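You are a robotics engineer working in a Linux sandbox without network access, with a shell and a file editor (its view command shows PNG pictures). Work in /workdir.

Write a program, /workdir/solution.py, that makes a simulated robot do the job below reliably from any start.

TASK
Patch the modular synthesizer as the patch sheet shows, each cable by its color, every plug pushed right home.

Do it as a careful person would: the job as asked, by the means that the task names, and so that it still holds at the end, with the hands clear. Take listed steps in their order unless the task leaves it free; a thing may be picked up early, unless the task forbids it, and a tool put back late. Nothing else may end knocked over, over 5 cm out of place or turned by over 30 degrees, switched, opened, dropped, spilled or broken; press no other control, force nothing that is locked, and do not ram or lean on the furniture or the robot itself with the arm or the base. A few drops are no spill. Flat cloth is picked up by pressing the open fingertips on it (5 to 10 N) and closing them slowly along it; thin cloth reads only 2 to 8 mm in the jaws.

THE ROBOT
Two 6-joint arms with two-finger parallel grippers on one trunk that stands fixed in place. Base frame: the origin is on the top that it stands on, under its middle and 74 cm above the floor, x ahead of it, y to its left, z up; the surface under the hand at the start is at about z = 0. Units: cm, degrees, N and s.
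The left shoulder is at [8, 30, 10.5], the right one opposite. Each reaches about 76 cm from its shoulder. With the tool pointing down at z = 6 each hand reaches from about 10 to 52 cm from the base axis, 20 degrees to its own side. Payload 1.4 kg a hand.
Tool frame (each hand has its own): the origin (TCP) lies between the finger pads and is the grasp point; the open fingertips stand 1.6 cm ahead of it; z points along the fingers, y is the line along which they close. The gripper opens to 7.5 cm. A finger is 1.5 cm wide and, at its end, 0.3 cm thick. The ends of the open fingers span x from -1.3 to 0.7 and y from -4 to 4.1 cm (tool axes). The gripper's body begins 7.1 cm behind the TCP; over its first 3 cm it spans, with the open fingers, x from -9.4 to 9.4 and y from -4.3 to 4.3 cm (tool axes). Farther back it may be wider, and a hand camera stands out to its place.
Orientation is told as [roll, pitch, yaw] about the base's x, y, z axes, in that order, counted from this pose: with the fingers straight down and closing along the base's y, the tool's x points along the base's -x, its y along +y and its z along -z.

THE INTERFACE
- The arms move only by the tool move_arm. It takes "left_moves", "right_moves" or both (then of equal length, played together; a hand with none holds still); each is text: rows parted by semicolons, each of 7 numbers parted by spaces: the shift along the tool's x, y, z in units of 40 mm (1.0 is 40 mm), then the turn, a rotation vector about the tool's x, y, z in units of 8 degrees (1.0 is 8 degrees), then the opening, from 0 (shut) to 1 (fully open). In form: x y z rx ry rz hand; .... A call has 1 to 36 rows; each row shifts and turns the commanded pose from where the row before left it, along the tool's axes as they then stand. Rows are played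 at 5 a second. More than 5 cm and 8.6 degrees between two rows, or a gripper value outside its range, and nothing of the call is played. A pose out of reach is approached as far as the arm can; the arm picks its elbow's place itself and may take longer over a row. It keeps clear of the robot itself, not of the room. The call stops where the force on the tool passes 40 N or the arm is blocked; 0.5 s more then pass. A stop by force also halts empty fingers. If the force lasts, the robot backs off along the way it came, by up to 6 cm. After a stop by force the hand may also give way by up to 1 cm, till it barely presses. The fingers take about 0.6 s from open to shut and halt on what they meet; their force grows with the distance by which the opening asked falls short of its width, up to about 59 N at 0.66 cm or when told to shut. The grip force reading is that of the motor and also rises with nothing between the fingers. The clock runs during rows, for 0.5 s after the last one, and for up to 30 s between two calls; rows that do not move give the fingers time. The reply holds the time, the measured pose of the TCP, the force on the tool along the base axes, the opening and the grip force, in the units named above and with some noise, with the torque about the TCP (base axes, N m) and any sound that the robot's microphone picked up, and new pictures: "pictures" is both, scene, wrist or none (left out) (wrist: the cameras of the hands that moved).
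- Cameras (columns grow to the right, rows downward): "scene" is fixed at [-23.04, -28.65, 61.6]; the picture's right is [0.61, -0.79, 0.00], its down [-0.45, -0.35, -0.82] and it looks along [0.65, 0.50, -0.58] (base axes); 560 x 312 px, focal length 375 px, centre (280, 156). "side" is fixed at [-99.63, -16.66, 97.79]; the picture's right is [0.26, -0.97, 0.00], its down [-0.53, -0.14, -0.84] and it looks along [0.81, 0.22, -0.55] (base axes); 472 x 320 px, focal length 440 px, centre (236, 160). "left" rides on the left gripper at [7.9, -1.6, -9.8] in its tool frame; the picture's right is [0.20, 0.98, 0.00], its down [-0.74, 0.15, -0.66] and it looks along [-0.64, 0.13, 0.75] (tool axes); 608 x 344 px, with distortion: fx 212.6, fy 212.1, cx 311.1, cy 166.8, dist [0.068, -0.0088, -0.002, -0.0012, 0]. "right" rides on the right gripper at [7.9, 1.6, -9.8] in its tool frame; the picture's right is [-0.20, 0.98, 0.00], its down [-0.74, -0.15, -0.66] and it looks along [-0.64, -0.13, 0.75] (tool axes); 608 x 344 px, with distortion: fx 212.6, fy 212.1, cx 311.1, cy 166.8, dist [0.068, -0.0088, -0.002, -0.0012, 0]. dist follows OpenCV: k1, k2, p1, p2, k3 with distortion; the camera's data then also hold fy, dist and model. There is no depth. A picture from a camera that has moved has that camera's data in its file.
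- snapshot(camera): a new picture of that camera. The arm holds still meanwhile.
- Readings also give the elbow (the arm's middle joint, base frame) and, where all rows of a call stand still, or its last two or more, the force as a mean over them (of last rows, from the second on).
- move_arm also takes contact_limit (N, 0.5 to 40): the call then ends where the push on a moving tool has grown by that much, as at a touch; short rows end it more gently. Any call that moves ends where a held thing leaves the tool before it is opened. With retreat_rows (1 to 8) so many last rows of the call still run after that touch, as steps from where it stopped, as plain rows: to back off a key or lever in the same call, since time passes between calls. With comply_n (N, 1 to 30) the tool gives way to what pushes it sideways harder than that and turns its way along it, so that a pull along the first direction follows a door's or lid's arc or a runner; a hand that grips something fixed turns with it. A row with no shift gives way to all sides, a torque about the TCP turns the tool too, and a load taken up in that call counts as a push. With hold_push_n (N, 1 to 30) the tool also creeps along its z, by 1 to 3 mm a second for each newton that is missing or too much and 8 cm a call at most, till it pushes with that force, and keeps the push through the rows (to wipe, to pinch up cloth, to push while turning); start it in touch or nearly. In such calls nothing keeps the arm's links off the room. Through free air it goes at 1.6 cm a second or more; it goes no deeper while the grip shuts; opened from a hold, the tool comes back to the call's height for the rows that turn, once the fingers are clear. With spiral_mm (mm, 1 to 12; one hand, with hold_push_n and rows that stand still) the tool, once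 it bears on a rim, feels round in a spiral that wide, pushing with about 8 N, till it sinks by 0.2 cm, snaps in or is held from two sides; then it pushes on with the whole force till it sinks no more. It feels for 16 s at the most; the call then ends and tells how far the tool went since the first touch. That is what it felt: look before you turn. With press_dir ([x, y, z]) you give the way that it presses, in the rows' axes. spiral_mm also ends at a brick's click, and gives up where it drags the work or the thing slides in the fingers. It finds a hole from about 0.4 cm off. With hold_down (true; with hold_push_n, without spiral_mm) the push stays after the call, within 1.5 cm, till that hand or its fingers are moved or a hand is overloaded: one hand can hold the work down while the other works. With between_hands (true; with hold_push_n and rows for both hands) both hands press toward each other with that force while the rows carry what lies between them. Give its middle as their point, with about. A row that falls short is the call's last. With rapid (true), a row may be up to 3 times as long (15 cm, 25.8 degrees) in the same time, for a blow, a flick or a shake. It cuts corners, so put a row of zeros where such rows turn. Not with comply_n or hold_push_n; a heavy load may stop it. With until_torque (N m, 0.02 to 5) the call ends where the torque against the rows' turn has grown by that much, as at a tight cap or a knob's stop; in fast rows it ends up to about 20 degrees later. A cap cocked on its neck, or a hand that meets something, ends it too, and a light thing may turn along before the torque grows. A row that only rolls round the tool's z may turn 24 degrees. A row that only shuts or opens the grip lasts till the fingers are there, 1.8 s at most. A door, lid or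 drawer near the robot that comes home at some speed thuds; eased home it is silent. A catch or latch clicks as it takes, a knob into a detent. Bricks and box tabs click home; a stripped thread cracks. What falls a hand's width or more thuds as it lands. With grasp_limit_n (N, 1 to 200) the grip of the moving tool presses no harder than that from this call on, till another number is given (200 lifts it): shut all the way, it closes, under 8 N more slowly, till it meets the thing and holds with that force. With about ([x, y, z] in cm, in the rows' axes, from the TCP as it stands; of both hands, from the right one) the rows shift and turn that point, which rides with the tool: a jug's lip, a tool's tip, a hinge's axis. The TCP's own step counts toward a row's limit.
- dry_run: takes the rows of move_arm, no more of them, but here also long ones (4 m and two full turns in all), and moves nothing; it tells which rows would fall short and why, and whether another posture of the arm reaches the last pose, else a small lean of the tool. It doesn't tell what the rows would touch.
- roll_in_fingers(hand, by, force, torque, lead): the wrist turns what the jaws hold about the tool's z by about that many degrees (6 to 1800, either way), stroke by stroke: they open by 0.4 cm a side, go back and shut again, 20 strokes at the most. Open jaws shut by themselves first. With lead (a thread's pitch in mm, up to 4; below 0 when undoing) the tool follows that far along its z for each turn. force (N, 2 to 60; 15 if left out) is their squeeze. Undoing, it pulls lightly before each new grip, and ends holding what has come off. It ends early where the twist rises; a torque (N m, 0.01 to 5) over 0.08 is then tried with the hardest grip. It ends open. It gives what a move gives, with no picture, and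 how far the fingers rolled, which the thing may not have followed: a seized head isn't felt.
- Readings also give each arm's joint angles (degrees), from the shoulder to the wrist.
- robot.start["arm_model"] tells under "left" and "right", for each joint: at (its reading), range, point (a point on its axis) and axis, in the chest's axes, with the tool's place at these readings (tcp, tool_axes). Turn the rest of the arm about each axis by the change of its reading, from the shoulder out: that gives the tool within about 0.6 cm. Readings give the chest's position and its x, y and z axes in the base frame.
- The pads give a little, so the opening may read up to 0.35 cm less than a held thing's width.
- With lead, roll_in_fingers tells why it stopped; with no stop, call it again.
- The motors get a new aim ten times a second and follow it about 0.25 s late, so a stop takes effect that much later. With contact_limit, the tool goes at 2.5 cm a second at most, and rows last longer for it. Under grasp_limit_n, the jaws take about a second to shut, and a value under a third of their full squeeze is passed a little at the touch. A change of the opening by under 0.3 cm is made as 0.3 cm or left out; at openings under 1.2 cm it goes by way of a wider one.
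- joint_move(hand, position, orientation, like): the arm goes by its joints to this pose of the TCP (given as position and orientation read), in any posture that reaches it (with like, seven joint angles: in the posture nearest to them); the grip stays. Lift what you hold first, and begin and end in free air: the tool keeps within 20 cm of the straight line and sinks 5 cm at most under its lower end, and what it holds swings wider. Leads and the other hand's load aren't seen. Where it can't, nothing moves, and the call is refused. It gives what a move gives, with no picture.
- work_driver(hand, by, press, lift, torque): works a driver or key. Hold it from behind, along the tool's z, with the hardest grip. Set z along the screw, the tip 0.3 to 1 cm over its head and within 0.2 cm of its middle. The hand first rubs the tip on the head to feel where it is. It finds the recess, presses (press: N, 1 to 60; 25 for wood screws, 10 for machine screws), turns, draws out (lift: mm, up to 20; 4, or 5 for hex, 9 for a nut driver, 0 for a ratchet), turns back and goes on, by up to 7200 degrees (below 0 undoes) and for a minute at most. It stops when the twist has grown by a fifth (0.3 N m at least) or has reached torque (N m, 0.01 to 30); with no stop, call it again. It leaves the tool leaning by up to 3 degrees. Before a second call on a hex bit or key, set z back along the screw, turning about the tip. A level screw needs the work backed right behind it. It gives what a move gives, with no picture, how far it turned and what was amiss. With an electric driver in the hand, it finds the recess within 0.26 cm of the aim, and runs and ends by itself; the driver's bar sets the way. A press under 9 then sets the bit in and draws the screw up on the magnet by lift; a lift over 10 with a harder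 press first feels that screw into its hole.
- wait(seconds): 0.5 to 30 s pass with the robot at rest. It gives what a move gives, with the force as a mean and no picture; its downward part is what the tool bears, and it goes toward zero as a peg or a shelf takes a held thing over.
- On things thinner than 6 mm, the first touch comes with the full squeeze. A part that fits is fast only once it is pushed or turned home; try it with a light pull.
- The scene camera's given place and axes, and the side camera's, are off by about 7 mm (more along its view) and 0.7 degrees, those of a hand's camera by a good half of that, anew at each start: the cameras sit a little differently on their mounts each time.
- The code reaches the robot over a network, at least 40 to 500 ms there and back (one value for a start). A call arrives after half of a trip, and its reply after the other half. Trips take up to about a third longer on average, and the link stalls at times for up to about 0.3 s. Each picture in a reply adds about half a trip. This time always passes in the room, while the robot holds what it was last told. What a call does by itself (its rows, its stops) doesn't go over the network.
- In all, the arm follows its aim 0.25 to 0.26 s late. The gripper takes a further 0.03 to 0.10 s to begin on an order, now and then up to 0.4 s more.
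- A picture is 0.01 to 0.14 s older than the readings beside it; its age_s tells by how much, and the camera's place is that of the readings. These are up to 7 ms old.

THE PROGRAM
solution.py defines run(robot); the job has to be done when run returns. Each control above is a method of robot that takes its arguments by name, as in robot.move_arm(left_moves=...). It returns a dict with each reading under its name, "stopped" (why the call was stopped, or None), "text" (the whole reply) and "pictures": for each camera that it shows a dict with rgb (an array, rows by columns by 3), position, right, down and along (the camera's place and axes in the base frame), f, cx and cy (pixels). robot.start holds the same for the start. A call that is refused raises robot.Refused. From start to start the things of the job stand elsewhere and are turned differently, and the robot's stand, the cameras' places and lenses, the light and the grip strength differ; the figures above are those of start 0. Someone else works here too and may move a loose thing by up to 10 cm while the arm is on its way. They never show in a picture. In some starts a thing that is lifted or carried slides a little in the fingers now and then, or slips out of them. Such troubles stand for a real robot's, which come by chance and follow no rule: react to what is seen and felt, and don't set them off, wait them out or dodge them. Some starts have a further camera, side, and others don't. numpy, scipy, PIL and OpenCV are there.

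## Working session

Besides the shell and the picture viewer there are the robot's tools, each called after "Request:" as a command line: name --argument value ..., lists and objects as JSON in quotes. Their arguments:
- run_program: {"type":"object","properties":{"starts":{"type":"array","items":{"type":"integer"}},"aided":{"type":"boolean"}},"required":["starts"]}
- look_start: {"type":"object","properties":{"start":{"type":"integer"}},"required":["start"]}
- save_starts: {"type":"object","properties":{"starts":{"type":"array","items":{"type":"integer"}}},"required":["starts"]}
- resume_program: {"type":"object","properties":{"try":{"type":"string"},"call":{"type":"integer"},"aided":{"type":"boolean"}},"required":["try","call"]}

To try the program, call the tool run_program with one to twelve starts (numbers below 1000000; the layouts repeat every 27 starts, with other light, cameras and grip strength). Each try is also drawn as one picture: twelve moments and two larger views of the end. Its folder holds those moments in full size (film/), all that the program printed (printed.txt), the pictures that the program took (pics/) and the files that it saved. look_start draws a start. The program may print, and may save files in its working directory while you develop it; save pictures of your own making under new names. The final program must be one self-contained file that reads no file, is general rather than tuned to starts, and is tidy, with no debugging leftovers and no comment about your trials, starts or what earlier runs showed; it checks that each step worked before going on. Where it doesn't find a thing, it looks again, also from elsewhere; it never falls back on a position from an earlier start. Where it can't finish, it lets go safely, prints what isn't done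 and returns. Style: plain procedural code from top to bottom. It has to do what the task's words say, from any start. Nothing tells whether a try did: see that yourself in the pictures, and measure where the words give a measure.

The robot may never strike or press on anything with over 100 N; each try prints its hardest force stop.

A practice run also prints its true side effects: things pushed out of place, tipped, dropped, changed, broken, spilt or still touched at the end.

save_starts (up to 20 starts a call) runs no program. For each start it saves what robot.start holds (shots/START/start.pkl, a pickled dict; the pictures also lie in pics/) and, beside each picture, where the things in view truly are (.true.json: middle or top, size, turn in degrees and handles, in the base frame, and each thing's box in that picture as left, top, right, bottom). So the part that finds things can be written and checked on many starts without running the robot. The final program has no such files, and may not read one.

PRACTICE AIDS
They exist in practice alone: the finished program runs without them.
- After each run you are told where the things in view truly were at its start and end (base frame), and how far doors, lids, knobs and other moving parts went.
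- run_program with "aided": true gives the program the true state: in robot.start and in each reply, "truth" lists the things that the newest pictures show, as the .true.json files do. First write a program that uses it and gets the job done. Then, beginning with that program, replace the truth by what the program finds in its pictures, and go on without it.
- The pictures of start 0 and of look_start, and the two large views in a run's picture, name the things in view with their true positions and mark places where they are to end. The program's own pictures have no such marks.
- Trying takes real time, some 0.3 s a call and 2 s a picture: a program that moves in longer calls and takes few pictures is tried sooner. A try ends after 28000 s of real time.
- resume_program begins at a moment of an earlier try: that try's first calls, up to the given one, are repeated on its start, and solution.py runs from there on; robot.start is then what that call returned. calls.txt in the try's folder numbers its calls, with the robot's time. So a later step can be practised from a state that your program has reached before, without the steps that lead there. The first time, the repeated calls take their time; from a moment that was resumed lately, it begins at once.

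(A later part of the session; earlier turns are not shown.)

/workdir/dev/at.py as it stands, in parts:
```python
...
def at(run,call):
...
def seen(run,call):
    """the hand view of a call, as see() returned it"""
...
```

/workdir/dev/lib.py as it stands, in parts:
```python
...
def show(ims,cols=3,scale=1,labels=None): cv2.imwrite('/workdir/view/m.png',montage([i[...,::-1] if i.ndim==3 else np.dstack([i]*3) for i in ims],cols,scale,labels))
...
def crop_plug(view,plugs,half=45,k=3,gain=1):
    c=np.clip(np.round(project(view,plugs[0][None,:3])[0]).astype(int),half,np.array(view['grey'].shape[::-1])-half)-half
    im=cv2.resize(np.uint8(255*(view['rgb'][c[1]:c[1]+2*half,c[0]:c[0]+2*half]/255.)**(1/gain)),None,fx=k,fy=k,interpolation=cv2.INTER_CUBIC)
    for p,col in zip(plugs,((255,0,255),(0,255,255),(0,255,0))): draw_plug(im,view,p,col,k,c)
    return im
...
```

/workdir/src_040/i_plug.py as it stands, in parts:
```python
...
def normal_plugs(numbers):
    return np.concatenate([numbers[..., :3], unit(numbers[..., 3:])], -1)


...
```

Request:
run_program --starts '[55,58,59,61,67,72,73,76,78,79,80,54]' --aided true

```text
start 55: the program ran to its end; ended at 1158 s after 444 calls; force stops 0; side effects: none; picture: runs/040_start55/film.png
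truly, at the start (base frame, cm): yellow patch cable middle [26.5, -0.1, 0.3]; yellow plug middle [20.2, -7.6, 0.6], turned -55.0 degrees; yellow plug middle [22.4, -10.7, 0.6], turned -55.0 degrees; red patch cable middle [23.9, 24.1, 0.3]; red plug middle [13.5, 19.7, 0.6], turned -57.0 degrees; red plug middle [15.5, 16.5, 0.6], turned -57.0 degrees; green patch cable middle [19.3, -2.0, 0.3]; green plug middle [10.0, -10.0, 0.6], turned -53.0 degrees; green plug middle [12.3, -13.0, 0.6], turned -53.0 degrees; blue patch cable middle [46.9, -31.0, 0.3]; blue plug middle [41.4, -41.0, 0.6], turned -19.0 degrees; blue plug middle [45.0, -42.2, 0.6], turned -19.0 degrees; white patch cable middle [65.8, -22.9, 0.3]; white plug middle [58.8, -32.0, 0.6], turned -22.0 degrees; white plug middle [62.3, -33.4, 0.6], turned -22.0 degrees; modular synthesizer middle [46.5, -9.4, 3.2], turned -39.0 degrees
truly, at the end (base frame, cm): yellow patch cable middle [34.7, 3.7, 8.7]; yellow plug middle [30.6, -2.1, 6.2], turned -15.0 degrees; yellow plug middle [39.0, -3.8, 6.2], turned -36.0 degrees; red patch cable middle [39.9, -6.6, 8.8]; red plug middle [44.9, -8.6, 6.2], turned -177.0 degrees; red plug middle [36.5, -6.9, 6.2], turned -56.0 degrees; green patch cable middle [45.9, -8.2, 9.7]; green plug middle [33.4, -4.4, 6.2], turned -50.0 degrees; green plug middle [50.8, -13.4, 6.2], turned -46.0 degrees; blue patch cable middle [53.2, -10.1, 12.1]; blue plug middle [42.4, -11.6, 6.2], turned -65.0 degrees; blue plug middle [56.7, -18.1, 6.2], turned -47.0 degrees; white patch cable middle [57.6, -13.8, 13.1]; white plug middle [48.4, -16.4, 6.2], turned -67.0 degrees; white plug middle [59.6, -20.4, 6.2], turned -28.0 degrees
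cpu 49 calls 444

start 58: the program ran to its end; ended at 1358 s after 516 calls; force stops 0; side effects: none; picture: runs/040_start58/film.png
truly, at the start (base frame, cm): yellow patch cable middle [49.2, 29.2, 0.3]; yellow plug middle [40.6, 35.4, 0.6], turned -130.0 degrees; yellow plug middle [38.1, 32.5, 0.6], turned -130.0 degrees; red patch cable middle [69.2, 46.6, 0.3]; red plug middle [60.7, 54.0, 0.6], turned -122.0 degrees; red plug middle [58.7, 50.8, 0.6], turned -122.0 degrees; green patch cable middle [57.0, 30.9, 0.3]; green plug middle [51.9, 41.9, 0.6], turned -161.0 degrees; green plug middle [48.4, 40.7, 0.6], turned -161.0 degrees; blue patch cable middle [11.7, 1.2, 0.4]; blue plug middle [9.2, 12.7, 0.6], turned -157.0 degrees; blue plug middle [5.5, 10.2, 0.6], turned -162.0 degrees; white patch cable middle [17.3, -5.7, 0.3]; white plug middle [15.1, 5.6, 0.6], turned -157.0 degrees; white plug middle [11.9, 4.0, 0.6], turned -164.0 degrees; patch sheet middle [55.0, -3.1, 13.3], turned -133.0 degrees
truly, at the end (base frame, cm): yellow patch cable middle [36.6, 22.7, 6.6]; yellow plug middle [40.4, 18.4, 6.2], turned -98.0 degrees; yellow plug middle [42.0, 26.8, 6.2], turned -71.0 degrees; red patch cable middle [42.4, 16.3, 8.3]; red plug middle [37.3, 20.8, 6.2], turned -116.0 degrees; red plug middle [35.7, 12.5, 6.2], turned -111.0 degrees; green patch cable middle [37.1, 18.7, 8.6]; green plug middle [39.8, 24.0, 6.2], turned -84.0 degrees; green plug middle [31.0, 6.5, 6.2], turned -94.0 degrees; blue patch cable middle [31.8, 11.9, 7.9]; blue plug middle [32.6, 14.9, 6.2], turned -139.0 degrees; blue plug middle [26.3, 0.5, 6.2], turned 85.0 degrees; white patch cable middle [31.5, 0.4, 11.5]; white plug middle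 [24.1, -2.4, 6.2], turned 98.0 degrees; white plug middle [27.9, 8.9, 6.2], turned -138.0 degrees
cpu 59 calls 516

start 59: the program ran to its end; ended at 1657 s after 454 calls; force stops 0; side effects: none; picture: runs/040_start59/film.png
truly, at the start (base frame, cm): yellow patch cable middle [31.2, 25.2, 0.3]; yellow plug middle [20.1, 22.3, 0.6], turned -58.0 degrees; yellow plug middle [22.1, 19.1, 0.6], turned -58.0 degrees; red patch cable middle [36.6, 43.5, 0.3]; red plug middle [25.3, 43.8, 0.6], turned -82.0 degrees; red plug middle [25.8, 40.0, 0.6], turned -82.0 degrees; green patch cable middle [46.0, 23.5, 0.3]; green plug middle [33.6, 24.9, 0.6], turned -95.0 degrees; green plug middle [33.3, 21.1, 0.6], turned -95.0 degrees; blue patch cable middle [52.5, -29.5, 0.3]; blue plug middle [41.4, -32.0, 0.6], turned -67.0 degrees; blue plug middle [42.9, -35.5, 0.6], turned -67.0 degrees; white patch cable middle [36.1, -17.3, 0.3]; modular synthesizer middle [49.9, 1.1, 3.2], turned -91.0 degrees; patch sheet middle [66.4, 0.0, 13.3], turned -90.0 degrees
truly, at the end (base frame, cm): yellow patch cable middle [45.9, 17.1, 6.5]; yellow plug middle [45.9, 18.2, 6.2], turned -95.0 degrees; yellow plug middle [49.6, 10.6, 6.2], turned 21.0 degrees; red patch cable middle [50.4, 11.1, 9.8]; red plug middle [49.5, 3.0, 6.2], turned -131.0 degrees; red plug middle [45.8, 10.6, 6.2], turned -111.0 degrees; green patch cable middle [43.8, 22.2, 0.9]; green plug middle [34.1, 15.9, 0.9], turned -74.0 degrees; green plug middle [33.6, 14.4, 0.6], turned -61.0 degrees; blue patch cable middle [52.5, -29.5, 0.3]; blue plug middle [41.4, -32.0, 0.6], turned -67.0 degrees; blue plug middle [42.9, -35.5, 0.6], turned -67.0 degrees; white patch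 cable middle [36.1, -17.3, 0.3]; white plug middle [25.7, -12.7, 0.6], turned -80.0 degrees; white plug middle [26.4, -16.4, 0.6], turned -80.0 degrees; modular synthesizer middle [49.9, 1.1, 3.2], turned -91.0 degrees
CRASH _pose(arm); T=_truth(arm.colour)
                                 ^^^^^^^^^^
AttributeError: 'types.SimpleNamespace' object has no attribute 'colour'

cpu 86 calls 454

start 61: the program ran to its end; ended at 681 s after 259 calls; force stops 0; side effects: none; picture: runs/040_start61/film.png
truly, at the start (base frame, cm): yellow patch cable middle [41.4, 20.0, 0.3]; yellow plug middle [31.0, 20.7, 0.6], turned -102.0 degrees; yellow plug middle [30.3, 17.0, 0.6], turned -102.0 degrees; red patch cable middle [32.0, 40.8, 0.3]; red plug middle [20.7, 40.9, 0.6], turned -81.0 degrees; red plug middle [21.3, 37.2, 0.6], turned -81.0 degrees; green patch cable middle [29.9, 29.5, 0.3]; green plug middle [17.8, 25.1, 0.6], turned -61.0 degrees; green plug middle [19.7, 21.7, 0.6], turned -61.0 degrees; blue patch cable middle [54.8, -36.5, 0.3]; blue plug middle [44.1, -32.9, 0.6], turned -99.0 degrees; blue plug middle [43.5, -36.6, 0.6], turned -99.0 degrees; white patch cable middle [42.3, -22.8, 0.3]; white plug middle [33.9, -17.0, 0.6], turned -68.0 degrees; white plug middle [35.3, -20.5, 0.6], turned -68.0 degrees; modular synthesizer middle [49.2, -1.4, 3.2], turned -91.0 degrees
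truly, at the end (base frame, cm): yellow patch cable middle [44.8, 12.0, 7.2]; yellow plug middle [45.2, 15.7, 6.2], turned -106.0 degrees; yellow plug middle [48.9, 8.0, 6.2], turned -124.0 degrees; red patch cable middle [46.2, 9.0, 8.9]; red plug middle [48.8, 0.4, 6.2], turned -164.0 degrees; red plug middle [45.1, 8.1, 6.2], turned -114.0 degrees; green patch cable middle [53.3, 2.8, 10.7]; green plug middle [48.8, -7.2, 6.8], turned -176.0 degrees; green plug middle [45.1, 12.1, 6.2], turned -114.0 degrees; blue patch cable middle [54.8, -36.5, 0.3]; blue plug middle [44.1, -32.9, 0.6], turned -99.0 degrees; blue plug middle [43.5, -36.6, 0.6], turned -99.0 degrees; white patch cable middle [42.3, -22.8, 0.3]; white plug middle [33.9, -17.0, 0.6], turned -68.0 degrees; white plug middle [35.3, -20.5, 0.6], turned -68.0 degrees; modular synthesizer middle [49.2, -1.4, 3.2], turned -91.0 degrees
CRASH _pose(arm); T=_truth(arm.colour)
                                 ^^^^^^^^^^
AttributeError: 'types.SimpleNamespace' object has no attribute 'colour'

cpu 26 calls 259

start 67: the program ran to its end; ended at 1418 s after 501 calls; force stops 0; side effects: none; picture: runs/040_start67/film.png
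truly, at the start (base frame, cm): yellow patch cable middle [24.1, -12.0, 0.3]; yellow plug middle [16.2, -18.3, 0.6], turned -62.0 degrees; yellow plug middle [17.9, -21.7, 0.6], turned -62.0 degrees; red patch cable middle [14.9, -4.6, 0.3]; red plug middle [3.9, -7.2, 0.6], turned -67.0 degrees; red plug middle [5.3, -10.7, 0.6], turned -67.0 degrees; green patch cable middle [22.1, 8.3, 0.3]; green plug middle [13.4, -1.1, 0.6], turned -34.0 degrees; green plug middle [16.5, -3.2, 0.6], turned -34.0 degrees; blue patch cable middle [72.7, -49.8, 0.3]; blue plug middle [61.6, -52.0, 0.6], turned -69.0 degrees; blue plug middle [62.9, -55.5, 0.6], turned -69.0 degrees; white patch cable middle [61.9, -45.5, 0.3]; white plug middle [50.6, -45.3, 0.6], turned -81.0 degrees; white plug middle [51.2, -49.1, 0.6], turned -81.0 degrees; modular synthesizer middle [46.8, -18.9, 3.2], turned -47.0 degrees
truly, at the end (base frame, cm): yellow patch cable middle [34.7, -10.0, 7.6]; yellow plug middle [32.0, -9.5, 6.2], turned -54.0 degrees; yellow plug middle [40.1, -12.4, 6.2], turned 87.0 degrees; red patch cable middle [44.1, -12.1, 7.7]; red plug middle [45.3, -17.9, 6.2], turned -138.0 degrees; red plug middle [37.2, -15.1, 6.2], turned -9.0 degrees; green patch cable middle [39.7, -15.8, 8.1]; green plug middle [34.5, -12.2, 6.2], turned -77.0 degrees; green plug middle [50.5, -23.4, 6.2], turned 118.0 degrees; blue patch cable middle [53.1, -20.1, 11.4]; blue plug middle [42.4, -20.6, 6.2], turned -59.0 degrees; blue plug middle [55.7, -28.9, 6.2], turned -71.0 degrees; white patch cable middle [57.6, -25.2, 11.1]; white plug middle [47.7, -26.1, 6.2], turned -86.0 degrees; white plug middle [58.2, -31.6, 6.2], turned 5.0 degrees
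cpu 55 calls 501

start 72: the program ran to its end; ended at 655 s after 218 calls; force stops 0; side effects: none; picture: runs/040_start72/film.png
truly, at the start (base frame, cm): yellow patch cable middle [34.2, 18.9, 0.3]; red patch cable middle [47.0, 29.2, 0.4]; red plug middle [38.4, 36.7, 0.6], turned -117.0 degrees; red plug middle [36.2, 32.8, 0.6], turned -121.0 degrees; green patch cable middle [43.3, 29.0, 0.4]; green plug middle [30.6, 27.4, 0.6], turned -74.0 degrees; green plug middle [31.6, 23.8, 0.6], turned -75.0 degrees; blue patch cable middle [53.2, -47.0, 0.3]; blue plug middle [42.2, -44.1, 0.6], turned -95.0 degrees; blue plug middle [41.9, -47.9, 0.6], turned -95.0 degrees; white patch cable middle [33.0, -32.6, 0.3]; white plug middle [24.2, -25.5, 0.6], turned -120.0 degrees; white plug middle [22.3, -28.7, 0.6], turned -120.0 degrees; modular synthesizer middle [49.0, -5.3, 3.2], turned -89.0 degrees; patch sheet middle [66.2, -4.9, 13.3], turned -89.0 degrees
truly, at the end (base frame, cm): yellow patch cable middle [46.1, 11.2, 8.5]; yellow plug middle [48.5, 4.1, 6.2], turned -163.0 degrees; yellow plug middle [44.5, 11.6, 6.3], turned -112.0 degrees; red patch cable middle [46.8, 2.9, 9.0]; red plug middle [48.6, -3.6, 6.8], turned 66.0 degrees; red plug middle [44.6, 4.0, 6.2], turned -110.0 degrees; green patch cable middle [49.2, -1.5, 5.6]; green plug middle [39.8, -8.7, 2.9], turned 108.0 degrees; green plug middle [37.0, -3.0, 1.5], turned 96.0 degrees; blue patch cable middle [53.2, -47.0, 0.3]; blue plug middle [42.2, -44.1, 0.6], turned -95.0 degrees; blue plug middle [41.9, -47.9, 0.6], turned -95.0 degrees; white patch cable middle [33.0, -32.6, 0.3]; white plug middle [24.2, -25.5, 0.6], turned -120.0 degrees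; white plug middle [22.3, -28.7, 0.6], turned -120.0 degrees; modular synthesizer middle [49.0, -5.3, 3.2], turned -89.0 degrees
CRASH _pose(arm); T=_truth(arm.colour)
                                 ^^^^^^^^^^
AttributeError: 'types.SimpleNamespace' object has no attribute 'colour'

cpu 24 calls 218

start 73: the program ran to its end; ended at 2239 s after 867 calls; force stops 0; side effects: none; picture: runs/040_start73/film.png
truly, at the start (base frame, cm): yellow patch cable middle [25.1, 1.7, 0.4]; yellow plug middle [18.1, -7.2, 0.6], turned -26.0 degrees; yellow plug middle [21.5, -9.0, 0.6], turned -31.0 degrees; red patch cable middle [8.9, 3.5, 0.3]; red plug middle [5.3, -6.5, 0.6], turned -25.0 degrees; red plug middle [8.8, -8.1, 0.6], turned -25.0 degrees; green patch cable middle [24.6, 8.7, 0.3]; green plug middle [12.1, 6.0, 0.6], turned -72.0 degrees; green plug middle [12.8, 4.3, 0.6], turned -75.0 degrees; blue patch cable middle [67.7, -42.3, 0.3]; blue plug middle [56.7, -45.3, 0.6], turned -65.0 degrees; blue plug middle [58.3, -48.7, 0.6], turned -65.0 degrees; white patch cable middle [52.3, -35.2, 0.3]; white plug middle [41.1, -37.2, 0.6], turned -70.0 degrees; white plug middle [42.4, -40.8, 0.6], turned -70.0 degrees; modular synthesizer middle [46.8, -10.6, 3.2], turned -49.0 degrees
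truly, at the end (base frame, cm): yellow patch cable middle [34.9, -3.4, 7.6]; red patch cable middle [39.1, -2.2, 10.5]; green patch cable middle [39.1, -8.3, 7.8]; green plug middle [50.3, -15.2, 6.2], turned -19.0 degrees; green plug middle [34.8, -3.3, 6.2], turned 5.0 degrees; blue patch cable middle [53.6, -12.5, 9.9]; blue plug middle [42.4, -12.0, 6.2], turned -48.0 degrees; blue plug middle [55.3, -20.9, 6.2], turned -43.0 degrees; white patch cable middle [56.0, -22.4, 9.3]; white plug middle [47.4, -17.8, 6.2], turned -66.0 degrees; white plug middle [57.7, -23.6, 6.4], turned -37.0 degrees
Not done: the white plug in input 2 of the AMPLIFIER.
cpu 73 calls 867

start 76: the program ran to its end; ended at 1438 s after 452 calls; force stops 0; side effects: none; picture: runs/040_start76/film.png
truly, at the start (base frame, cm): yellow patch cable middle [30.3, -11.9, 2.1]; yellow plug middle [19.8, -8.9, 0.6], turned -73.0 degrees; yellow plug middle [20.9, -12.5, 0.6], turned -72.0 degrees; red patch cable middle [20.7, 19.1, 0.3]; red plug middle [9.5, 17.7, 0.6], turned -73.0 degrees; red plug middle [10.6, 14.1, 0.6], turned -73.0 degrees; green patch cable middle [21.4, 5.0, 0.3]; green plug middle [11.9, -3.6, 0.6], turned -39.0 degrees; green plug middle [14.8, -6.0, 0.6], turned -39.0 degrees; blue patch cable middle [64.2, -24.2, 0.3]; blue plug middle [57.6, -33.5, 0.6], turned -22.0 degrees; blue plug middle [61.1, -35.0, 0.6], turned -22.0 degrees; white patch cable middle [54.2, -31.7, 0.3]; white plug middle [45.2, -38.5, 0.6], turned -46.0 degrees; white plug middle [47.9, -41.2, 0.6], turned -46.0 degrees; modular synthesizer middle [40.4, -9.1, 3.2], turned -45.0 degrees
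truly, at the end (base frame, cm): yellow patch cable middle [32.8, 3.3, 9.9]; yellow plug middle [33.5, -2.7, 6.2], turned -137.0 degrees; red patch cable middle [39.8, -9.8, 8.8]; red plug middle [30.8, -5.5, 6.2], turned -46.0 degrees; green patch cable middle [32.3, -5.2, 8.9]; green plug middle [27.9, -2.6, 6.3], turned -24.0 degrees; green plug middle [44.2, -13.5, 6.2], turned 88.0 degrees; blue patch cable middle [47.7, -11.8, 11.1]; blue plug middle [36.1, -10.9, 6.2], turned -115.0 degrees; blue plug middle [49.6, -18.9, 6.2], turned -44.0 degrees; white patch cable middle [50.7, -14.0, 10.9]; white plug middle [41.5, -16.3, 6.2], turned -63.0 degrees; white plug middle [52.1, -21.5, 6.2], turned 1.0 degrees
cpu 54 calls 452

start 78: the program ran to its end; ended at 1296 s after 440 calls; force stops 0; side effects: none; picture: runs/040_start78/film.png
truly, at the start (base frame, cm): yellow patch cable middle [40.1, 25.6, 3.5]; yellow plug middle [35.8, 35.2, 0.6], turned -143.0 degrees; yellow plug middle [32.8, 32.9, 0.6], turned -143.0 degrees; red patch cable middle [67.9, 48.5, 0.3]; red plug middle [58.3, 54.4, 0.6], turned -112.0 degrees; red plug middle [56.8, 50.9, 0.6], turned -112.0 degrees; green patch cable middle [57.4, 33.8, 0.3]; green plug middle [54.6, 46.3, 0.6], turned -159.0 degrees; green plug middle [51.1, 44.9, 0.6], turned -159.0 degrees; blue patch cable middle [16.1, -11.9, 0.3]; blue plug middle [8.6, -2.8, 0.6], turned -133.0 degrees; blue plug middle [6.8, -6.4, 0.6], turned -137.0 degrees; white patch cable middle [20.1, -10.8, 0.5]; white plug middle [16.2, -0.2, 0.6], turned -154.0 degrees; white plug middle [13.4, -1.8, 0.6], turned -150.0 degrees; patch sheet middle [50.9, -4.5, 13.3], turned -136.0 degrees
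truly, at the end (base frame, cm): yellow patch cable middle [52.0, 20.5, 8.8]; yellow plug middle [45.1, 17.9, 6.2], turned -109.0 degrees; yellow plug middle [47.4, 26.2, 6.2], turned -51.0 degrees; red patch cable middle [47.1, 15.1, 11.0]; red plug middle [39.9, 12.3, 6.2], turned -170.0 degrees; red plug middle [42.2, 20.6, 6.2], turned -136.0 degrees; green patch cable middle [42.6, 19.5, 8.2]; green plug middle [44.9, 23.5, 6.2], turned -100.0 degrees; green plug middle [34.8, 6.8, 6.3], turned -45.0 degrees; blue patch cable middle [33.0, 10.4, 7.1]; blue plug middle [37.1, 15.0, 6.2], turned -123.0 degrees; blue plug middle [29.6, 1.2, 6.2], turned -20.0 degrees; white patch cable middle [30.4, 2.5, 16.3]; white plug middle [27.2, -1.5, 6.2], turned 82.0 degrees; white plug middle [31.9, 9.4, 6.2], turned -132.0 degrees
cpu 48 calls 440

start 79: the program ran to its end; ended at 1406 s after 468 calls; force stops 1, the hardest at 40 N; side effects: none; picture: runs/040_start79/film.png
truly, at the start (base frame, cm): yellow patch cable middle [33.0, -9.1, 0.3]; yellow plug middle [22.0, -11.6, 0.6], turned -70.0 degrees; yellow plug middle [23.3, -15.1, 0.6], turned -70.0 degrees; red patch cable middle [36.1, 15.8, 0.3]; red plug middle [25.3, 12.4, 0.6], turned -63.0 degrees; red plug middle [27.1, 9.0, 0.6], turned -63.0 degrees; green patch cable middle [39.5, 0.1, 0.3]; green plug middle [26.9, 2.3, 0.6], turned -91.0 degrees; green plug middle [26.8, -1.5, 0.6], turned -91.0 degrees; blue patch cable middle [33.9, -58.6, 0.3]; blue plug middle [22.4, -59.9, 0.6], turned -61.0 degrees; blue plug middle [24.2, -63.3, 0.6], turned -61.0 degrees; white patch cable middle [43.3, -54.4, 0.3]; white plug middle [33.2, -49.2, 0.6], turned -108.0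 degrees; white plug middle [32.1, -52.8, 0.6], turned -108.0 degrees; modular synthesizer middle [45.7, -29.8, 3.2], turned -88.0 degrees
truly, at the end (base frame, cm): yellow patch cable middle [48.1, -13.8, 9.0]; yellow plug middle [45.0, -20.4, 6.2], turned -94.0 degrees; yellow plug middle [40.9, -13.0, 6.2], turned -90.0 degrees; red patch cable middle [43.6, -21.8, 8.1]; red plug middle [45.3, -28.0, 6.2], turned 90.0 degrees; red plug middle [41.1, -20.6, 6.2], turned -81.0 degrees; green patch cable middle [49.1, -24.8, 10.9]; green plug middle [45.5, -35.6, 6.2], turned -142.0 degrees; green plug middle [41.0, -16.6, 6.2], turned -82.0 degrees; blue patch cable middle [42.2, -34.1, 7.1]; blue plug middle [45.7, -43.2, 6.2], turned -175.0 degrees; blue plug middle [41.4, -28.2, 6.2], turned -88.0 degrees; white patch cable middle [47.8, -38.7, 8.6]; white plug middle [45.9, -46.9, 6.2], turned -104.0 degrees; white plug middle [41.6, -35.8, 6.2], turned -102.0 degrees
cpu 49 calls 468

start 80: the program ran to its end; ended at 1530 s after 549 calls; force stops 1, the hardest at 40 N; side effects: none; picture: runs/040_start80/film.png
truly, at the start (base frame, cm): yellow patch cable middle [26.2, -3.4, 0.3]; yellow plug middle [23.0, -10.1, 0.6], turned -64.0 degrees; yellow plug middle [24.6, -13.6, 0.6], turned -64.0 degrees; red patch cable middle [17.3, 21.4, 0.4]; red plug middle [7.3, 16.0, 0.6], turned -53.0 degrees; red plug middle [9.6, 13.1, 0.6], turned -50.0 degrees; green patch cable middle [23.3, 20.3, 0.3]; green plug middle [17.8, 8.8, 0.6], turned -17.0 degrees; green plug middle [21.5, 7.6, 0.6], turned -17.0 degrees; blue patch cable middle [75.2, -29.4, 0.3]; blue plug middle [67.0, -37.2, 0.6], turned -37.0 degrees; blue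 plug middle [70.0, -39.5, 0.6], turned -37.0 degrees; white patch cable middle [51.1, -31.0, 0.3]; white plug middle [42.6, -33.1, 0.6], turned -11.0 degrees; white plug middle [46.3, -33.8, 0.6], turned -11.0 degrees; modular synthesizer middle [46.2, -12.0, 3.2], turned -44.0 degrees
truly, at the end (base frame, cm): yellow patch cable middle [35.6, 1.1, 7.8]; yellow plug middle [30.9, -3.3, 6.2], turned -69.0 degrees; yellow plug middle [39.1, -5.8, 6.2], turned -27.0 degrees; red patch cable middle [38.2, -5.3, 9.2]; red plug middle [44.5, -11.1, 6.2], turned -32.0 degrees; red plug middle [36.4, -8.6, 6.2], turned -94.0 degrees; green patch cable middle [40.8, -9.3, 11.3]; green plug middle [50.0, -16.4, 6.2], turned -143.0 degrees; green plug middle [33.5, -5.8, 6.2], turned -65.0 degrees; blue patch cable middle [52.4, -13.0, 11.4]; blue plug middle [41.8, -13.9, 6.2], turned -50.0 degrees; blue plug middle [55.5, -21.6, 6.2], turned -31.0 degrees; white patch cable middle [52.3, -24.3, 6.9]; white plug middle [58.1, -24.1, 6.2], turned -84.0 degrees; white plug middle [47.3, -19.2, 6.2], turned -84.0 degrees
cpu 55 calls 549

start 54: the program ran to its end; ended at 1613 s after 555 calls; force stops 0; side effects: none; picture: runs/040_start54/film.png
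truly, at the start (base frame, cm): yellow patch cable middle [48.5, 31.9, 0.3]; yellow plug middle [39.9, 37.4, 0.6], turned -134.0 degrees; yellow plug middle [37.3, 34.7, 0.6], turned -134.0 degrees; red patch cable middle [64.0, 45.8, 0.3]; red plug middle [55.4, 53.1, 0.6], turned -120.0 degrees; red plug middle [53.4, 49.8, 0.6], turned -120.0 degrees; green patch cable middle [57.5, 38.7, 0.3]; green plug middle [47.2, 46.2, 0.6], turned -118.0 degrees; green plug middle [45.4, 42.9, 0.6], turned -118.0 degrees; blue patch cable middle [15.9, 3.4, 0.3]; blue plug middle [8.2, 11.8, 0.6], turned -127.0 degrees; blue plug middle [5.9, 8.7, 0.6], turned -127.0 degrees; white patch cable middle [23.8, 13.5, 0.3]; white plug middle [14.4, 19.9, 0.6], turned -115.0 degrees; white plug middle [12.8, 16.4, 0.6], turned -115.0 degrees; modular synthesizer middle [41.3, 10.8, 3.2], turned -135.0 degrees
truly, at the end (base frame, cm): yellow patch cable middle [45.8, 24.6, 6.6]; yellow plug middle [47.6, 17.7, 6.2], turned -113.0 degrees; yellow plug middle [50.2, 25.8, 6.2], turned -103.0 degrees; red patch cable middle [46.0, 21.7, 8.4]; red plug middle [42.3, 12.3, 6.2], turned -153.0 degrees; red plug middle [44.9, 20.5, 6.2], turned -106.0 degrees; green patch cable middle [42.3, 11.5, 9.1]; green plug middle [47.7, 23.3, 6.3], turned -118.0 degrees; green plug middle [36.9, 6.9, 6.2], turned -80.0 degrees; blue patch cable middle [34.4, 11.2, 8.6]; blue plug middle [31.6, 1.5, 6.2], turned -172.0 degrees; blue plug middle [39.5, 15.1, 6.2], turned -117.0 degrees; white patch cable middle [34.2, 7.7, 10.1]; white plug middle [29.0, -1.0, 6.2], turned 170.0 degrees; white plug middle [34.2, 9.7, 6.2], turned -117.0 degrees
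cpu 84 calls 555
```

```bash
cd /workdir; for s in 55 58 59 61 67 72 73 76 78 79 80 54; do echo "== $s: $(grep -c 'plug_in.*RAISED' runs/040_start$s/notes.txt)"; grep 'plug_in.*RAISED' runs/040_start$s/notes.txt | sed 's/ plug_in//; s/ RAISED//; s/ t[0-9]*\]/]/' | cut -c1-90; done
```

```text
== 55: 2
[29] [yellow [out 0]] the fingers did not close on the plug's body
[424] [white [in 9]] a pose is out of reach
== 58: 2
[350] [blue [in 8]] the plug is not where it was
[446] [white [out 6]] the arm was stopped
== 59: 6
[222] [green [out 1]] the fingers found no plug in the jack
[251] [green [out 1]] the fingers did not close on the plug's body
[287] [green [out 1]] the fingers found no plug in the jack
[333] [green [out 1]] the fingers found no plug in the jack
[378] [green [out 1]] the fingers found no plug in the jack
[417] [green [out 1]] the fingers found no plug in the jack
== 61: 2
[144] [red [in 4]] the arm was stopped
[253] [green [in 6]] a pose is out of reach
== 67: 3
[246] [green [in 6]] the fingers did not close on the plug's body
[267] [green [in 6]] the grip is too near an end of the plug
[328] [blue [out 4]] a pose is out of reach
== 72: 1
[212] [red [in 4]] a pose is out of reach
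== 73: 16
[33] [yellow [out 0]] the fingers did not close on the plug's body
[44] [yellow [out 0]] the fingers did not close on the plug's body
[278] [green [out 1]] the fingers did not close on the plug's body
[345] [green [in 6]] the grip is too near an end of the plug
[584] [white [in 9]] the plug did not snap home
[608] [white [in 9]] the plug did not snap home
[633] [white [in 9]] the plug did not snap home
[657] [white [in 9]] the plug did not snap home
[681] [white [in 9]] the plug did not snap home
[705] [white [in 9]] the plug did not snap home
[733] [white [in 9]] the plug did not snap home
[757] [white [in 9]] the plug did not snap home
[784] [white [in 9]] the plug did not snap home
[808] [white [in 9]] the plug did not snap home
[832] [white [in 9]] the plug did not snap home
[859] [white [in 9]] the plug did not snap home
== 76: 0
== 78: 0
== 79: 1
[177] [green [out 1]] the arm was stopped
== 80: 3
[201] [green [out 1]] the fingers did not close on the plug's body
[296] [green [in 6]] the arm was stopped
[368] [blue [out 4]] the grip is too near an end of the plug
== 54: 5
[30] [yellow [out 0]] the fingers did not close on the plug's body
[41] [yellow [out 0]] the fingers did not close on the plug's body
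[61] [yellow [out 0]] the fingers did not close on the plug's body
[474] [white [in 9]] the arm was stopped
[482] [white [in 9]] the plug is not where it was
```

```bash
cd /workdir && cat dev/nn.sh; dev/nn.sh 040_start59 185 290 'locate\|find_plugs\|choose\|RAISED\|take \|>>\|close_on' 250 | head -70
```

```text
#!/bin/bash
# nn.sh RUN a b pattern width
awk -v a=$2 -v b=$3 '{n=$1; gsub(/[^0-9]/,"",n); if (n+0>=a && n+0<=b) print}' runs/$1/notes.txt | grep -E "$4" | cut -c1-${5:-170}
```

```bash
cd /workdir && grep -v '   see' runs/040_start61/notes.txt | tail -42 | head -24 | cut -c1-220; echo; grep -v '   see' runs/040_start72/notes.txt | tail -36 | head -16 | cut -c1-220
```

```text
[253 t662] push_in [left [in 6]] RAISED a pose is out of reach
[253 t662] ## push_in z6.8 al-3 sd3 ht30 slant32/30 w1.15 F1 g14 RAISED a pose is out of reach
[253 t662] plug_in [green [in 6]] RAISED a pose is out of reach
[256 t667] back_off [left [in 6]] -> None
[256 t667] >> plug_in [green [in 6]]
[257 t667] panel_near [view- [ 48.59  -0.82 -91.18]] -> [ 48.61  -0.76 -91.08] [0.02 0.06 0.1 ]
[258 t674] park [left] -> None
[259 t681] Traceback (most recent call last):
  File "solution.py", line 2076, in run
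    try: _run(_Proxy(robot))
         ~~~~^^^^^^^^^^^^^^^
  File "solution.py", line 2038, in run
    patch(wanted, undone)
    ~~~~~^^^^^^^^^^^^^^^^
  File "solution.py", line 2018, in patch
    if connect(wanted[jack], jack):
       ~~~~~~~^^^^^^^^^^^^^^^^^^^^
  File "solution.py", line 2139, in g
    _SNAPS.setdefault(_ncalls(),_pk.dumps((name,[_plain(x) for x in a],w,*[dict(vars(x),first_view=dict(lens=x.first_view['lens'],grey=np.zeros((344,608),bool))) for x in ARMS]))); note('>>',name,_short(a)); return f(*a,
                                                                                                                                                                                                                       ~^^^^
  File "solution.py", line 2098, in g
    try: r=f(*a,**k)
           ~^^^^^^^^
  File "solution.py", line 1895, in connect

[217 t648] park [left] -> None
[218 t655] Traceback (most recent call last):
  File "solution.py", line 2076, in run
    try: _run(_Proxy(robot))
         ~~~~^^^^^^^^^^^^^^^
  File "solution.py", line 2038, in run
    patch(wanted, undone)
    ~~~~~^^^^^^^^^^^^^^^^
  File "solution.py", line 2018, in patch
    if connect(wanted[jack], jack):
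       ~~~~~~~^^^^^^^^^^^^^^^^^^^^
  File "solution.py", line 2139, in g
    _SNAPS.setdefault(_ncalls(),_pk.dumps((name,[_plain(x) for x in a],w,*[dict(vars(x),first_view=dict(lens=x.first_view['lens'],grey=np.zeros((344,608),bool))) for x in ARMS]))); note('>>',name,_short(a)); return f(*a,
                                                                                                                                                                                                                       ~^^^^
  File "solution.py", line 2098, in g
    try: r=f(*a,**k)
```

```bash
cd /workdir && dev/nn.sh 040_start59 165 260 'locate|find_plugs|choose|RAISED|take |>>|close_on' 230 | head -50
```

```text
[177 t558] >> connect [green [out 1]]
[177 t558] >> plug_in [green [out 1]]
[179 t565] find_plugs [[view+] green] -> [[[38.13 17.77  2.24  0.56  0.17 -0.81] 0.53] [[32.46 16.52 10.29  0.3  -0.05 -0.95] 0.53] [[42.93 22.7   2.23  0.55  0.2  -0.81] 0.50]]
[180 t570] find_plugs [[view+ view+] green] -> [[[34.3  15.83  1.34 -0.88 -0.4  -0.27] 0.48]]
[181 t573] find_plugs [[view+ view+] green] -> [[[34.2  15.85  1.3  -0.83 -0.45 -0.34] 0.59]]
[182 t577] find_plugs [[view+ view+] green] -> [[[34.2  15.93  1.31 -0.88 -0.36 -0.3 ] 0.59]]
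[184 t580] find_plugs [[view-] green] -> []
[185 t580] find_plugs [[view-] green] -> [[[33.84 15.62  0.58 -0.7  -0.71  0.  ] 0.45] [[33.04 14.31  1.78  0.38  0.67 -0.64] 0.36]]
[186 t584] find_plugs [[view+] green] -> [[[46.99 28.97  1.75  0.77 -0.04 -0.63] 0.67] [[41.8  23.03  2.97  0.48 -0.52 -0.71] 0.63] [[34.41 15.48  0.63 -0.99 -0.16 -0.03] 0.57] [[31.29 20.24  7.42  0.28 -0.59 -0.76] 0.49] [[41.11 
[187 t589] find_plugs [[view+ view-] green] -> [[[34.21 15.83  1.23 -0.84 -0.42 -0.35] 0.46]]
[188 t594] find_plugs [[view- view+] green] -> [[[34.31 15.83  1.23 -0.88 -0.37 -0.3 ] 0.42]]
[189 t598] find_plugs [[view+ view+] green] -> [[[34.2  15.87  1.24 -0.86 -0.39 -0.32] 0.53]]
[191 t605] find_plugs [[view+] green] -> [[[38.17 17.73  1.73  0.73  0.25 -0.63] 0.70] [[31.74 16.28  8.25 -0.72 -0.13  0.69] 0.67] [[41.16 19.57  3.11  0.67  0.13 -0.73] 0.46]]
[192 t610] find_plugs [[view+ view+] green] -> [[[34.26 15.8   1.24 -0.89 -0.35 -0.29] 0.56] [[33.47 14.21  0.81 -0.76 -0.62 -0.17] 0.46]]
[193 t614] find_plugs [[view+ view+] green] -> [[[34.18 16.01  1.34 -0.83 -0.43 -0.35] 0.53] [[33.43 16.69  1.73 -0.12 -0.78 -0.62] 0.43]]
[194 t617] find_plugs [[view+ view+] green] -> [[[34.15 15.97  1.32 -0.89 -0.34 -0.29] 0.54]]
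[196 t624] find_plugs [[view-] green] -> [[[42.75 22.65  2.3   0.69 -0.4  -0.6 ] 0.37] [[44.47 24.8   1.65  0.79 -0.21 -0.58] 0.37]]
[197 t629] find_plugs [[view- view+] green] -> []
[197 t629] find_plugs [[view+] green] -> [[[39.79 18.65  2.54  0.36  0.33 -0.87] 0.62] [[41.78 20.35  2.64  0.37  0.34 -0.87] 0.57] [[34.18 15.92  0.61 -0.91 -0.42 -0.01] 0.46]]
[198 t633] find_plugs [[view+ view+] green] -> [[[34.24 15.81  1.19 -0.89 -0.36 -0.29] 0.55]]
[199 t636] find_plugs [[view+ view+] green] -> [[[34.21 15.86  1.28 -0.87 -0.38 -0.31] 0.60]]
[202 t652] find_plugs [[view+] green] -> []
[202 t652] find_plugs [[view+] green] -> []
[203 t656] find_plugs [[view+] green] -> []
[203 t656] find_plugs [[view+] green] -> []
[205 t669] find_plugs [[view-] green] -> [[[44.79 25.42  1.77  0.71 -0.38 -0.59] 0.53]]
[206 t673] find_plugs [[view- view-] green] -> []
[206 t673] find_plugs [[view-] green] -> []
[207 t676] find_plugs [[view- view+] green] -> []
[207 t676] find_plugs [[view+] green] -> [[[42.37 23.38  2.81  0.28 -0.64 -0.71] 0.53]]
[208 t680] find_plugs [[view+ view-] green] -> []
[208 t680] find_plugs [[view-] green] -> [[[45.85 23.61  0.78  0.83  0.36 -0.42] 0.48]]
[211 t698] find_plugs [[view-] green] -> []
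[211 t698] find_plugs [[view-] green] -> []
[212 t702] find_plugs [[view-] green] -> [[[40.94 19.46  2.1   0.61  0.63 -0.49] 0.51] [[32.51 13.05  2.88 -0.38 -0.17 -0.91] 0.43] [[31.51 11.89  6.23  0.54  0.55 -0.64] 0.42] [[38.75 18.35  0.58 -0.8  -0.6   0.08] 0.42] [[34.69 
[214 t717] find_plugs [[view- view+] green] -> []
[214 t717] find_plugs [[view+] green] -> [[[42.65 23.48  2.48  0.49 -0.55 -0.67] 0.51] [[43.95 24.85  2.31  0.75 -0.18 -0.64] 0.48] [[36.07 17.69  2.46  0.38 -0.63 -0.68] 0.45]]
[215 t722] find_plugs [[view+ view-] green] -> []
[215 t722] find_plugs [[view-] green] -> []
[216 t727] find_plugs [[view- view-] green] -> []
[216 t727] find_plugs [[view-] green] -> [[[34.5  15.71  0.63 -0.99 -0.11 -0.01] 0.59] [[42.79 23.56  2.52  0.43 -0.54 -0.73] 0.48] [[31.53 22.68  9.49  0.44 -0.46 -0.77] 0.45]]
[217 t736] locate [green] -> [] [([34.6, 15.7, 1.0], -72.0, 69), ([33.8, 13.9, 0.6], -57.0, 90)]
[222 t749] regrip [left [out 1] -0.84] RAISED the fingers found no plug in the jack
[222 t749] ## regrip z6.2 al-0 sd0 ht24 slant24/0 w2.6 F-0 g0 RAISED the fingers found no plug in the jack
[222 t749] plug_in [green [out 1]] RAISED the fingers found no plug in the jack
[225 t754] >> plug_in [green [out 1]]
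[227 t757] find_plugs [[view+] green] -> [[[39.48 18.65  2.05  0.6   0.4  -0.69] 0.43]]
[228 t762] find_plugs [[view+ view+] green] -> []
[228 t762] find_plugs [[view+] green] -> [[[42.15 23.21  2.45  0.46 -0.58 -0.67] 0.50] [[35.92 17.56  2.37  0.53 -0.53 -0.66] 0.50] [[34.29 17.76  3.04 -0.46  0.62  0.64] 0.48]]
[229 t767] find_plugs [[view+ view-] green] -> [[[34.81 16.9   2.15  0.23 -0.69 -0.68] 0.40]]
```

```bash
cd /workdir && dev/nn.sh 040_start61 236 254 'watched|set_down|##|insert |RAISED' 200; echo;  dev/nn.sh 040_start72 196 213 'watched|set_down|##|insert |RAISED' 200; echo; dev/nn.sh 040_start55 410 440 'watched|set_down|##|insert |RAISED|snap' 200
```

```text
[236 t626]    watched 0.60 slant 60->59.8 along 0.08 face 0.00 tilt 54/54
[242 t637] set_down [left [49.01 -6.4   5.  ] -40.79] -> [48.93 -6.48  5.1 ] rel [0.   0.88 0.1 ] z7.6 al-1 sd1 [([49.4, -6.6, 7.6], -177.0, 2)]
[247 t650] set_down [left [48.28 -7.09  5.1 ] -40.79] -> [48.34 -7.19  4.73] rel [ 0.01 -0.04 -0.27] z7.2 al-1 sd1 [([48.7, -7.2, 7.2], -176.0, 2)]
[247 t650] insert [left [in 6]] -> -40.79
[249 t656] ## bear z7.2 al-1 sd1 ht59 slant61/59 w1.15 F-2 g14 => z6.8 al-1 sd1 ht58 slant58/59 w1.15 F6 g14
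[251 t660] ## bear z6.8 al-1 sd1 ht59 slant59/59 w1.15 F-1 g14 => z6.8 al-3 sd3 ht29 slant32/59 w1.15 F4 g14
[253 t662] ## bear z6.8 al-3 sd3 ht30 slant33/30 w1.11 F2 g27 RAISED a pose is out of reach
[253 t662] push_in [left [in 6]] RAISED a pose is out of reach
[253 t662] ## push_in z6.8 al-3 sd3 ht30 slant32/30 w1.15 F1 g14 RAISED a pose is out of reach
[253 t662] plug_in [green [in 6]] RAISED a pose is out of reach

[196 t594] set_down [left [49.83 -3.28  5.22] -23.33] -> [49.88 -3.33  5.17] rel [-0.03 -0.02  0.17] z7.4 al3 sd-0 [([48.7, -3.7, 7.4], 65.0, 3)]
[200 t606] set_down [left [50.08 -3.39  5.17] -23.33] -> [50.71 -3.18  5.27] rel [0.68 0.43 0.27] z7.6 al2 sd-0 [([49.6, -3.4, 7.6], 67.0, 2)]
[206 t622] set_down [left [49.58 -3.17  5.27] -23.33] -> [49.83 -3.28  4.84] rel [-0.1   0.   -0.16] z7.1 al4 sd-0 [([48.7, -3.6, 7.1], 66.0, 4)]
[206 t622] insert [left [in 4]] -> -23.33
[208 t628] ## bear z7.1 al4 sd-0 ht69 slant65/69 w1.1 F-2 g13 => z6.8 al4 sd0 ht68 slant64/69 w1.1 F8 g13
[210 t633] ## bear z6.8 al4 sd0 ht69 slant65/69 w1.1 F0 g14 => z6.8 al5 sd0 ht29 slant24/69 w1.1 F0 g13
[212 t635] ## bear z6.8 al5 sd0 ht29 slant24/29 w1.06 F-3 g30 RAISED a pose is out of reach
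[212 t635] push_in [left [in 4]] RAISED a pose is out of reach
[212 t635] ## push_in z6.8 al5 sd0 ht29 slant24/29 w1.1 F-2 g13 RAISED a pose is out of reach
[212 t635] plug_in [red [in 4]] RAISED a pose is out of reach

[412 t1076] set_down [right [ 58.4  -19.84   5.  ] 35.19] -> [ 58.14 -20.18   4.9 ] rel [-0.4   0.87 -0.1 ] z7.6 al-2 sd-1 [([58.8, -20.0, 7.6], -29.0, 2)]
[418 t1092] set_down [right [ 58.89 -20.71   4.9 ] 35.19] -> [ 58.87 -20.86   4.41] rel [-0.21 -0.1  -0.59] z7.1 al-4 sd-2 [([59.4, -20.5, 7.1], -28.0, 4)]
[418 t1092] insert [right [in 9]] -> 35.19
[420 t1098] ## bear z7.1 al-4 sd-2 ht60 slant63/60 w1.12 F-0 g14 => z6.8 al-3 sd-1 ht59 slant61/60 w1.12 F10 g14
[422 t1103] ## bear z6.8 al-3 sd-1 ht60 slant62/60 w1.12 F-0 g14 => z6.8 al-5 sd-2 ht29 slant34/60 w1.12 F0 g15
[424 t1105] ## bear z6.8 al-5 sd-2 ht29 slant34/29 w1.12 F-5 g27 RAISED a pose is out of reach
[424 t1105] push_in [right [in 9]] RAISED a pose is out of reach
[424 t1105] ## push_in z6.8 al-5 sd-2 ht29 slant34/29 w1.12 F-6 g15 RAISED a pose is out of reach
[424 t1105] plug_in [white [in 9]] RAISED a pose is out of reach
[432 t1118] ## regrip z6.8 al-1 sd-0 ht36 slant37/0 w2.59 F-1 g0 => z6.8 al-1 sd-0 ht34 slant35/0 w1.09 F0 g57
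[434 t1124] ## bear z6.8 al-1 sd-0 ht34 slant35/0 w1.09 F0 g29 => z6.7 al-1 sd-0 ht33 slant34/0 w1.09 F8 g28
[435 t1128] ## bear z6.7 al-1 sd-0 ht33 slant34/0 w1.09 F8 g28 => z6.6 al-1 sd-0 ht33 slant34/0 w1.09 F12 g29
[436 t1128] heard snap
[438 t1133] ## push_in z6.8 al-1 sd-0 ht34 slant35/0 w1.09 F0 g57 => z6.2 al-1 sd-0 ht33 slant34/0 w2.59 F1 g0
```

```bash
cd /workdir/dev && cat > t80.py <<'EOF'
exec(open('/workdir/dev/at.py').read())
run=sys.argv[1]; pl=normal_plugs(np.array(eval(sys.argv[2]))); ims=[]
for n in map(int,sys.argv[3].split(',')):
    v=seen(run,n); ims.append(crop_plug(v,[pl],half=55,k=3,gain=1.2))
show(ims,4,1,sys.argv[3].split(','))
EOF
python3 t80.py 040_start59 "[34.2,15.85,1.3,-0.87,-0.38,-0.31]" 179,180,181,182,187,192,198,199; cd ..; dev/nn.sh 040_start59 1 177 'locate|choose|lay_down|connect .*->' 260 | cut -c1-250
```

```text
[15 t76] locate [yellow] -> [[20.13 22.7   0.6  -0.85 -0.53  0.  ] [22.18 19.34  0.6  -0.85 -0.53  0.  ]] [([20.1, 22.3, 0.6], -58.0, 90), ([22.1, 19.1, 0.6], -58.0, 90)]
[15 t76] choose_grasp [[[20.13 22.7   0.6  -0.85 -0.53  0.  ] [22.18 19.34  0.6  -0.85 -0.53  0.  ]] yellow dict 0.00] -> <left s56 t34 c3.8 [20.13 22.7   0.6  -0.85 -0.53  0.  ]>
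[49 t176] connect [yellow [out 0]] -> True
[60 t219] locate [yellow] -> [[26.49 18.94  0.6  -0.98 -0.19  0.  ]] [([45.9, 18.2, 6.2], -98.0, 0), ([26.7, 18.9, 0.6], 97.0, 88)]
[60 t219] choose_grasp [[[26.49 18.94  0.6  -0.98 -0.19  0.  ]] yellow dict 0.00] -> <left s90 t0 c1.8 [26.49 18.94  0.6  -0.98 -0.19  0.  ]>
[100 t332] connect [yellow [in 2]] -> True
[104 t342] locate [red] -> [[25.57 40.28  0.6  -0.99 -0.14  0.  ] [24.98 44.05  0.6  -0.99 -0.14  0.  ]] [([25.3, 43.8, 0.6], -82.0, 90), ([25.8, 40.0, 0.6], -82.0, 90)]
[104 t342] choose_grasp [[[25.57 40.28  0.6  -0.99 -0.14  0.  ] [24.98 44.05  0.6  -0.99 -0.14  0.  ]] red dict 0.00] -> <left s61 t29 c2.6 [25.57 40.28  0.6  -0.99 -0.14  0.  ]>
[134 t430] connect [red [out 2]] -> True
[138 t447] locate [red] -> [[34.53 21.61  1.38 -0.76  0.49 -0.43]] [([34.9, 21.5, 1.2], -131.0, 65), ([45.8, 10.6, 6.2], -110.0, 0)]
[138 t447] choose_grasp [[[34.53 21.61  1.38 -0.76  0.49 -0.43]] red dict 0.00] -> <left s80 t15 c0.0 [34.53 21.61  1.38 -0.76  0.49 -0.43]>
[177 t558] connect [red [in 4]] -> True
```

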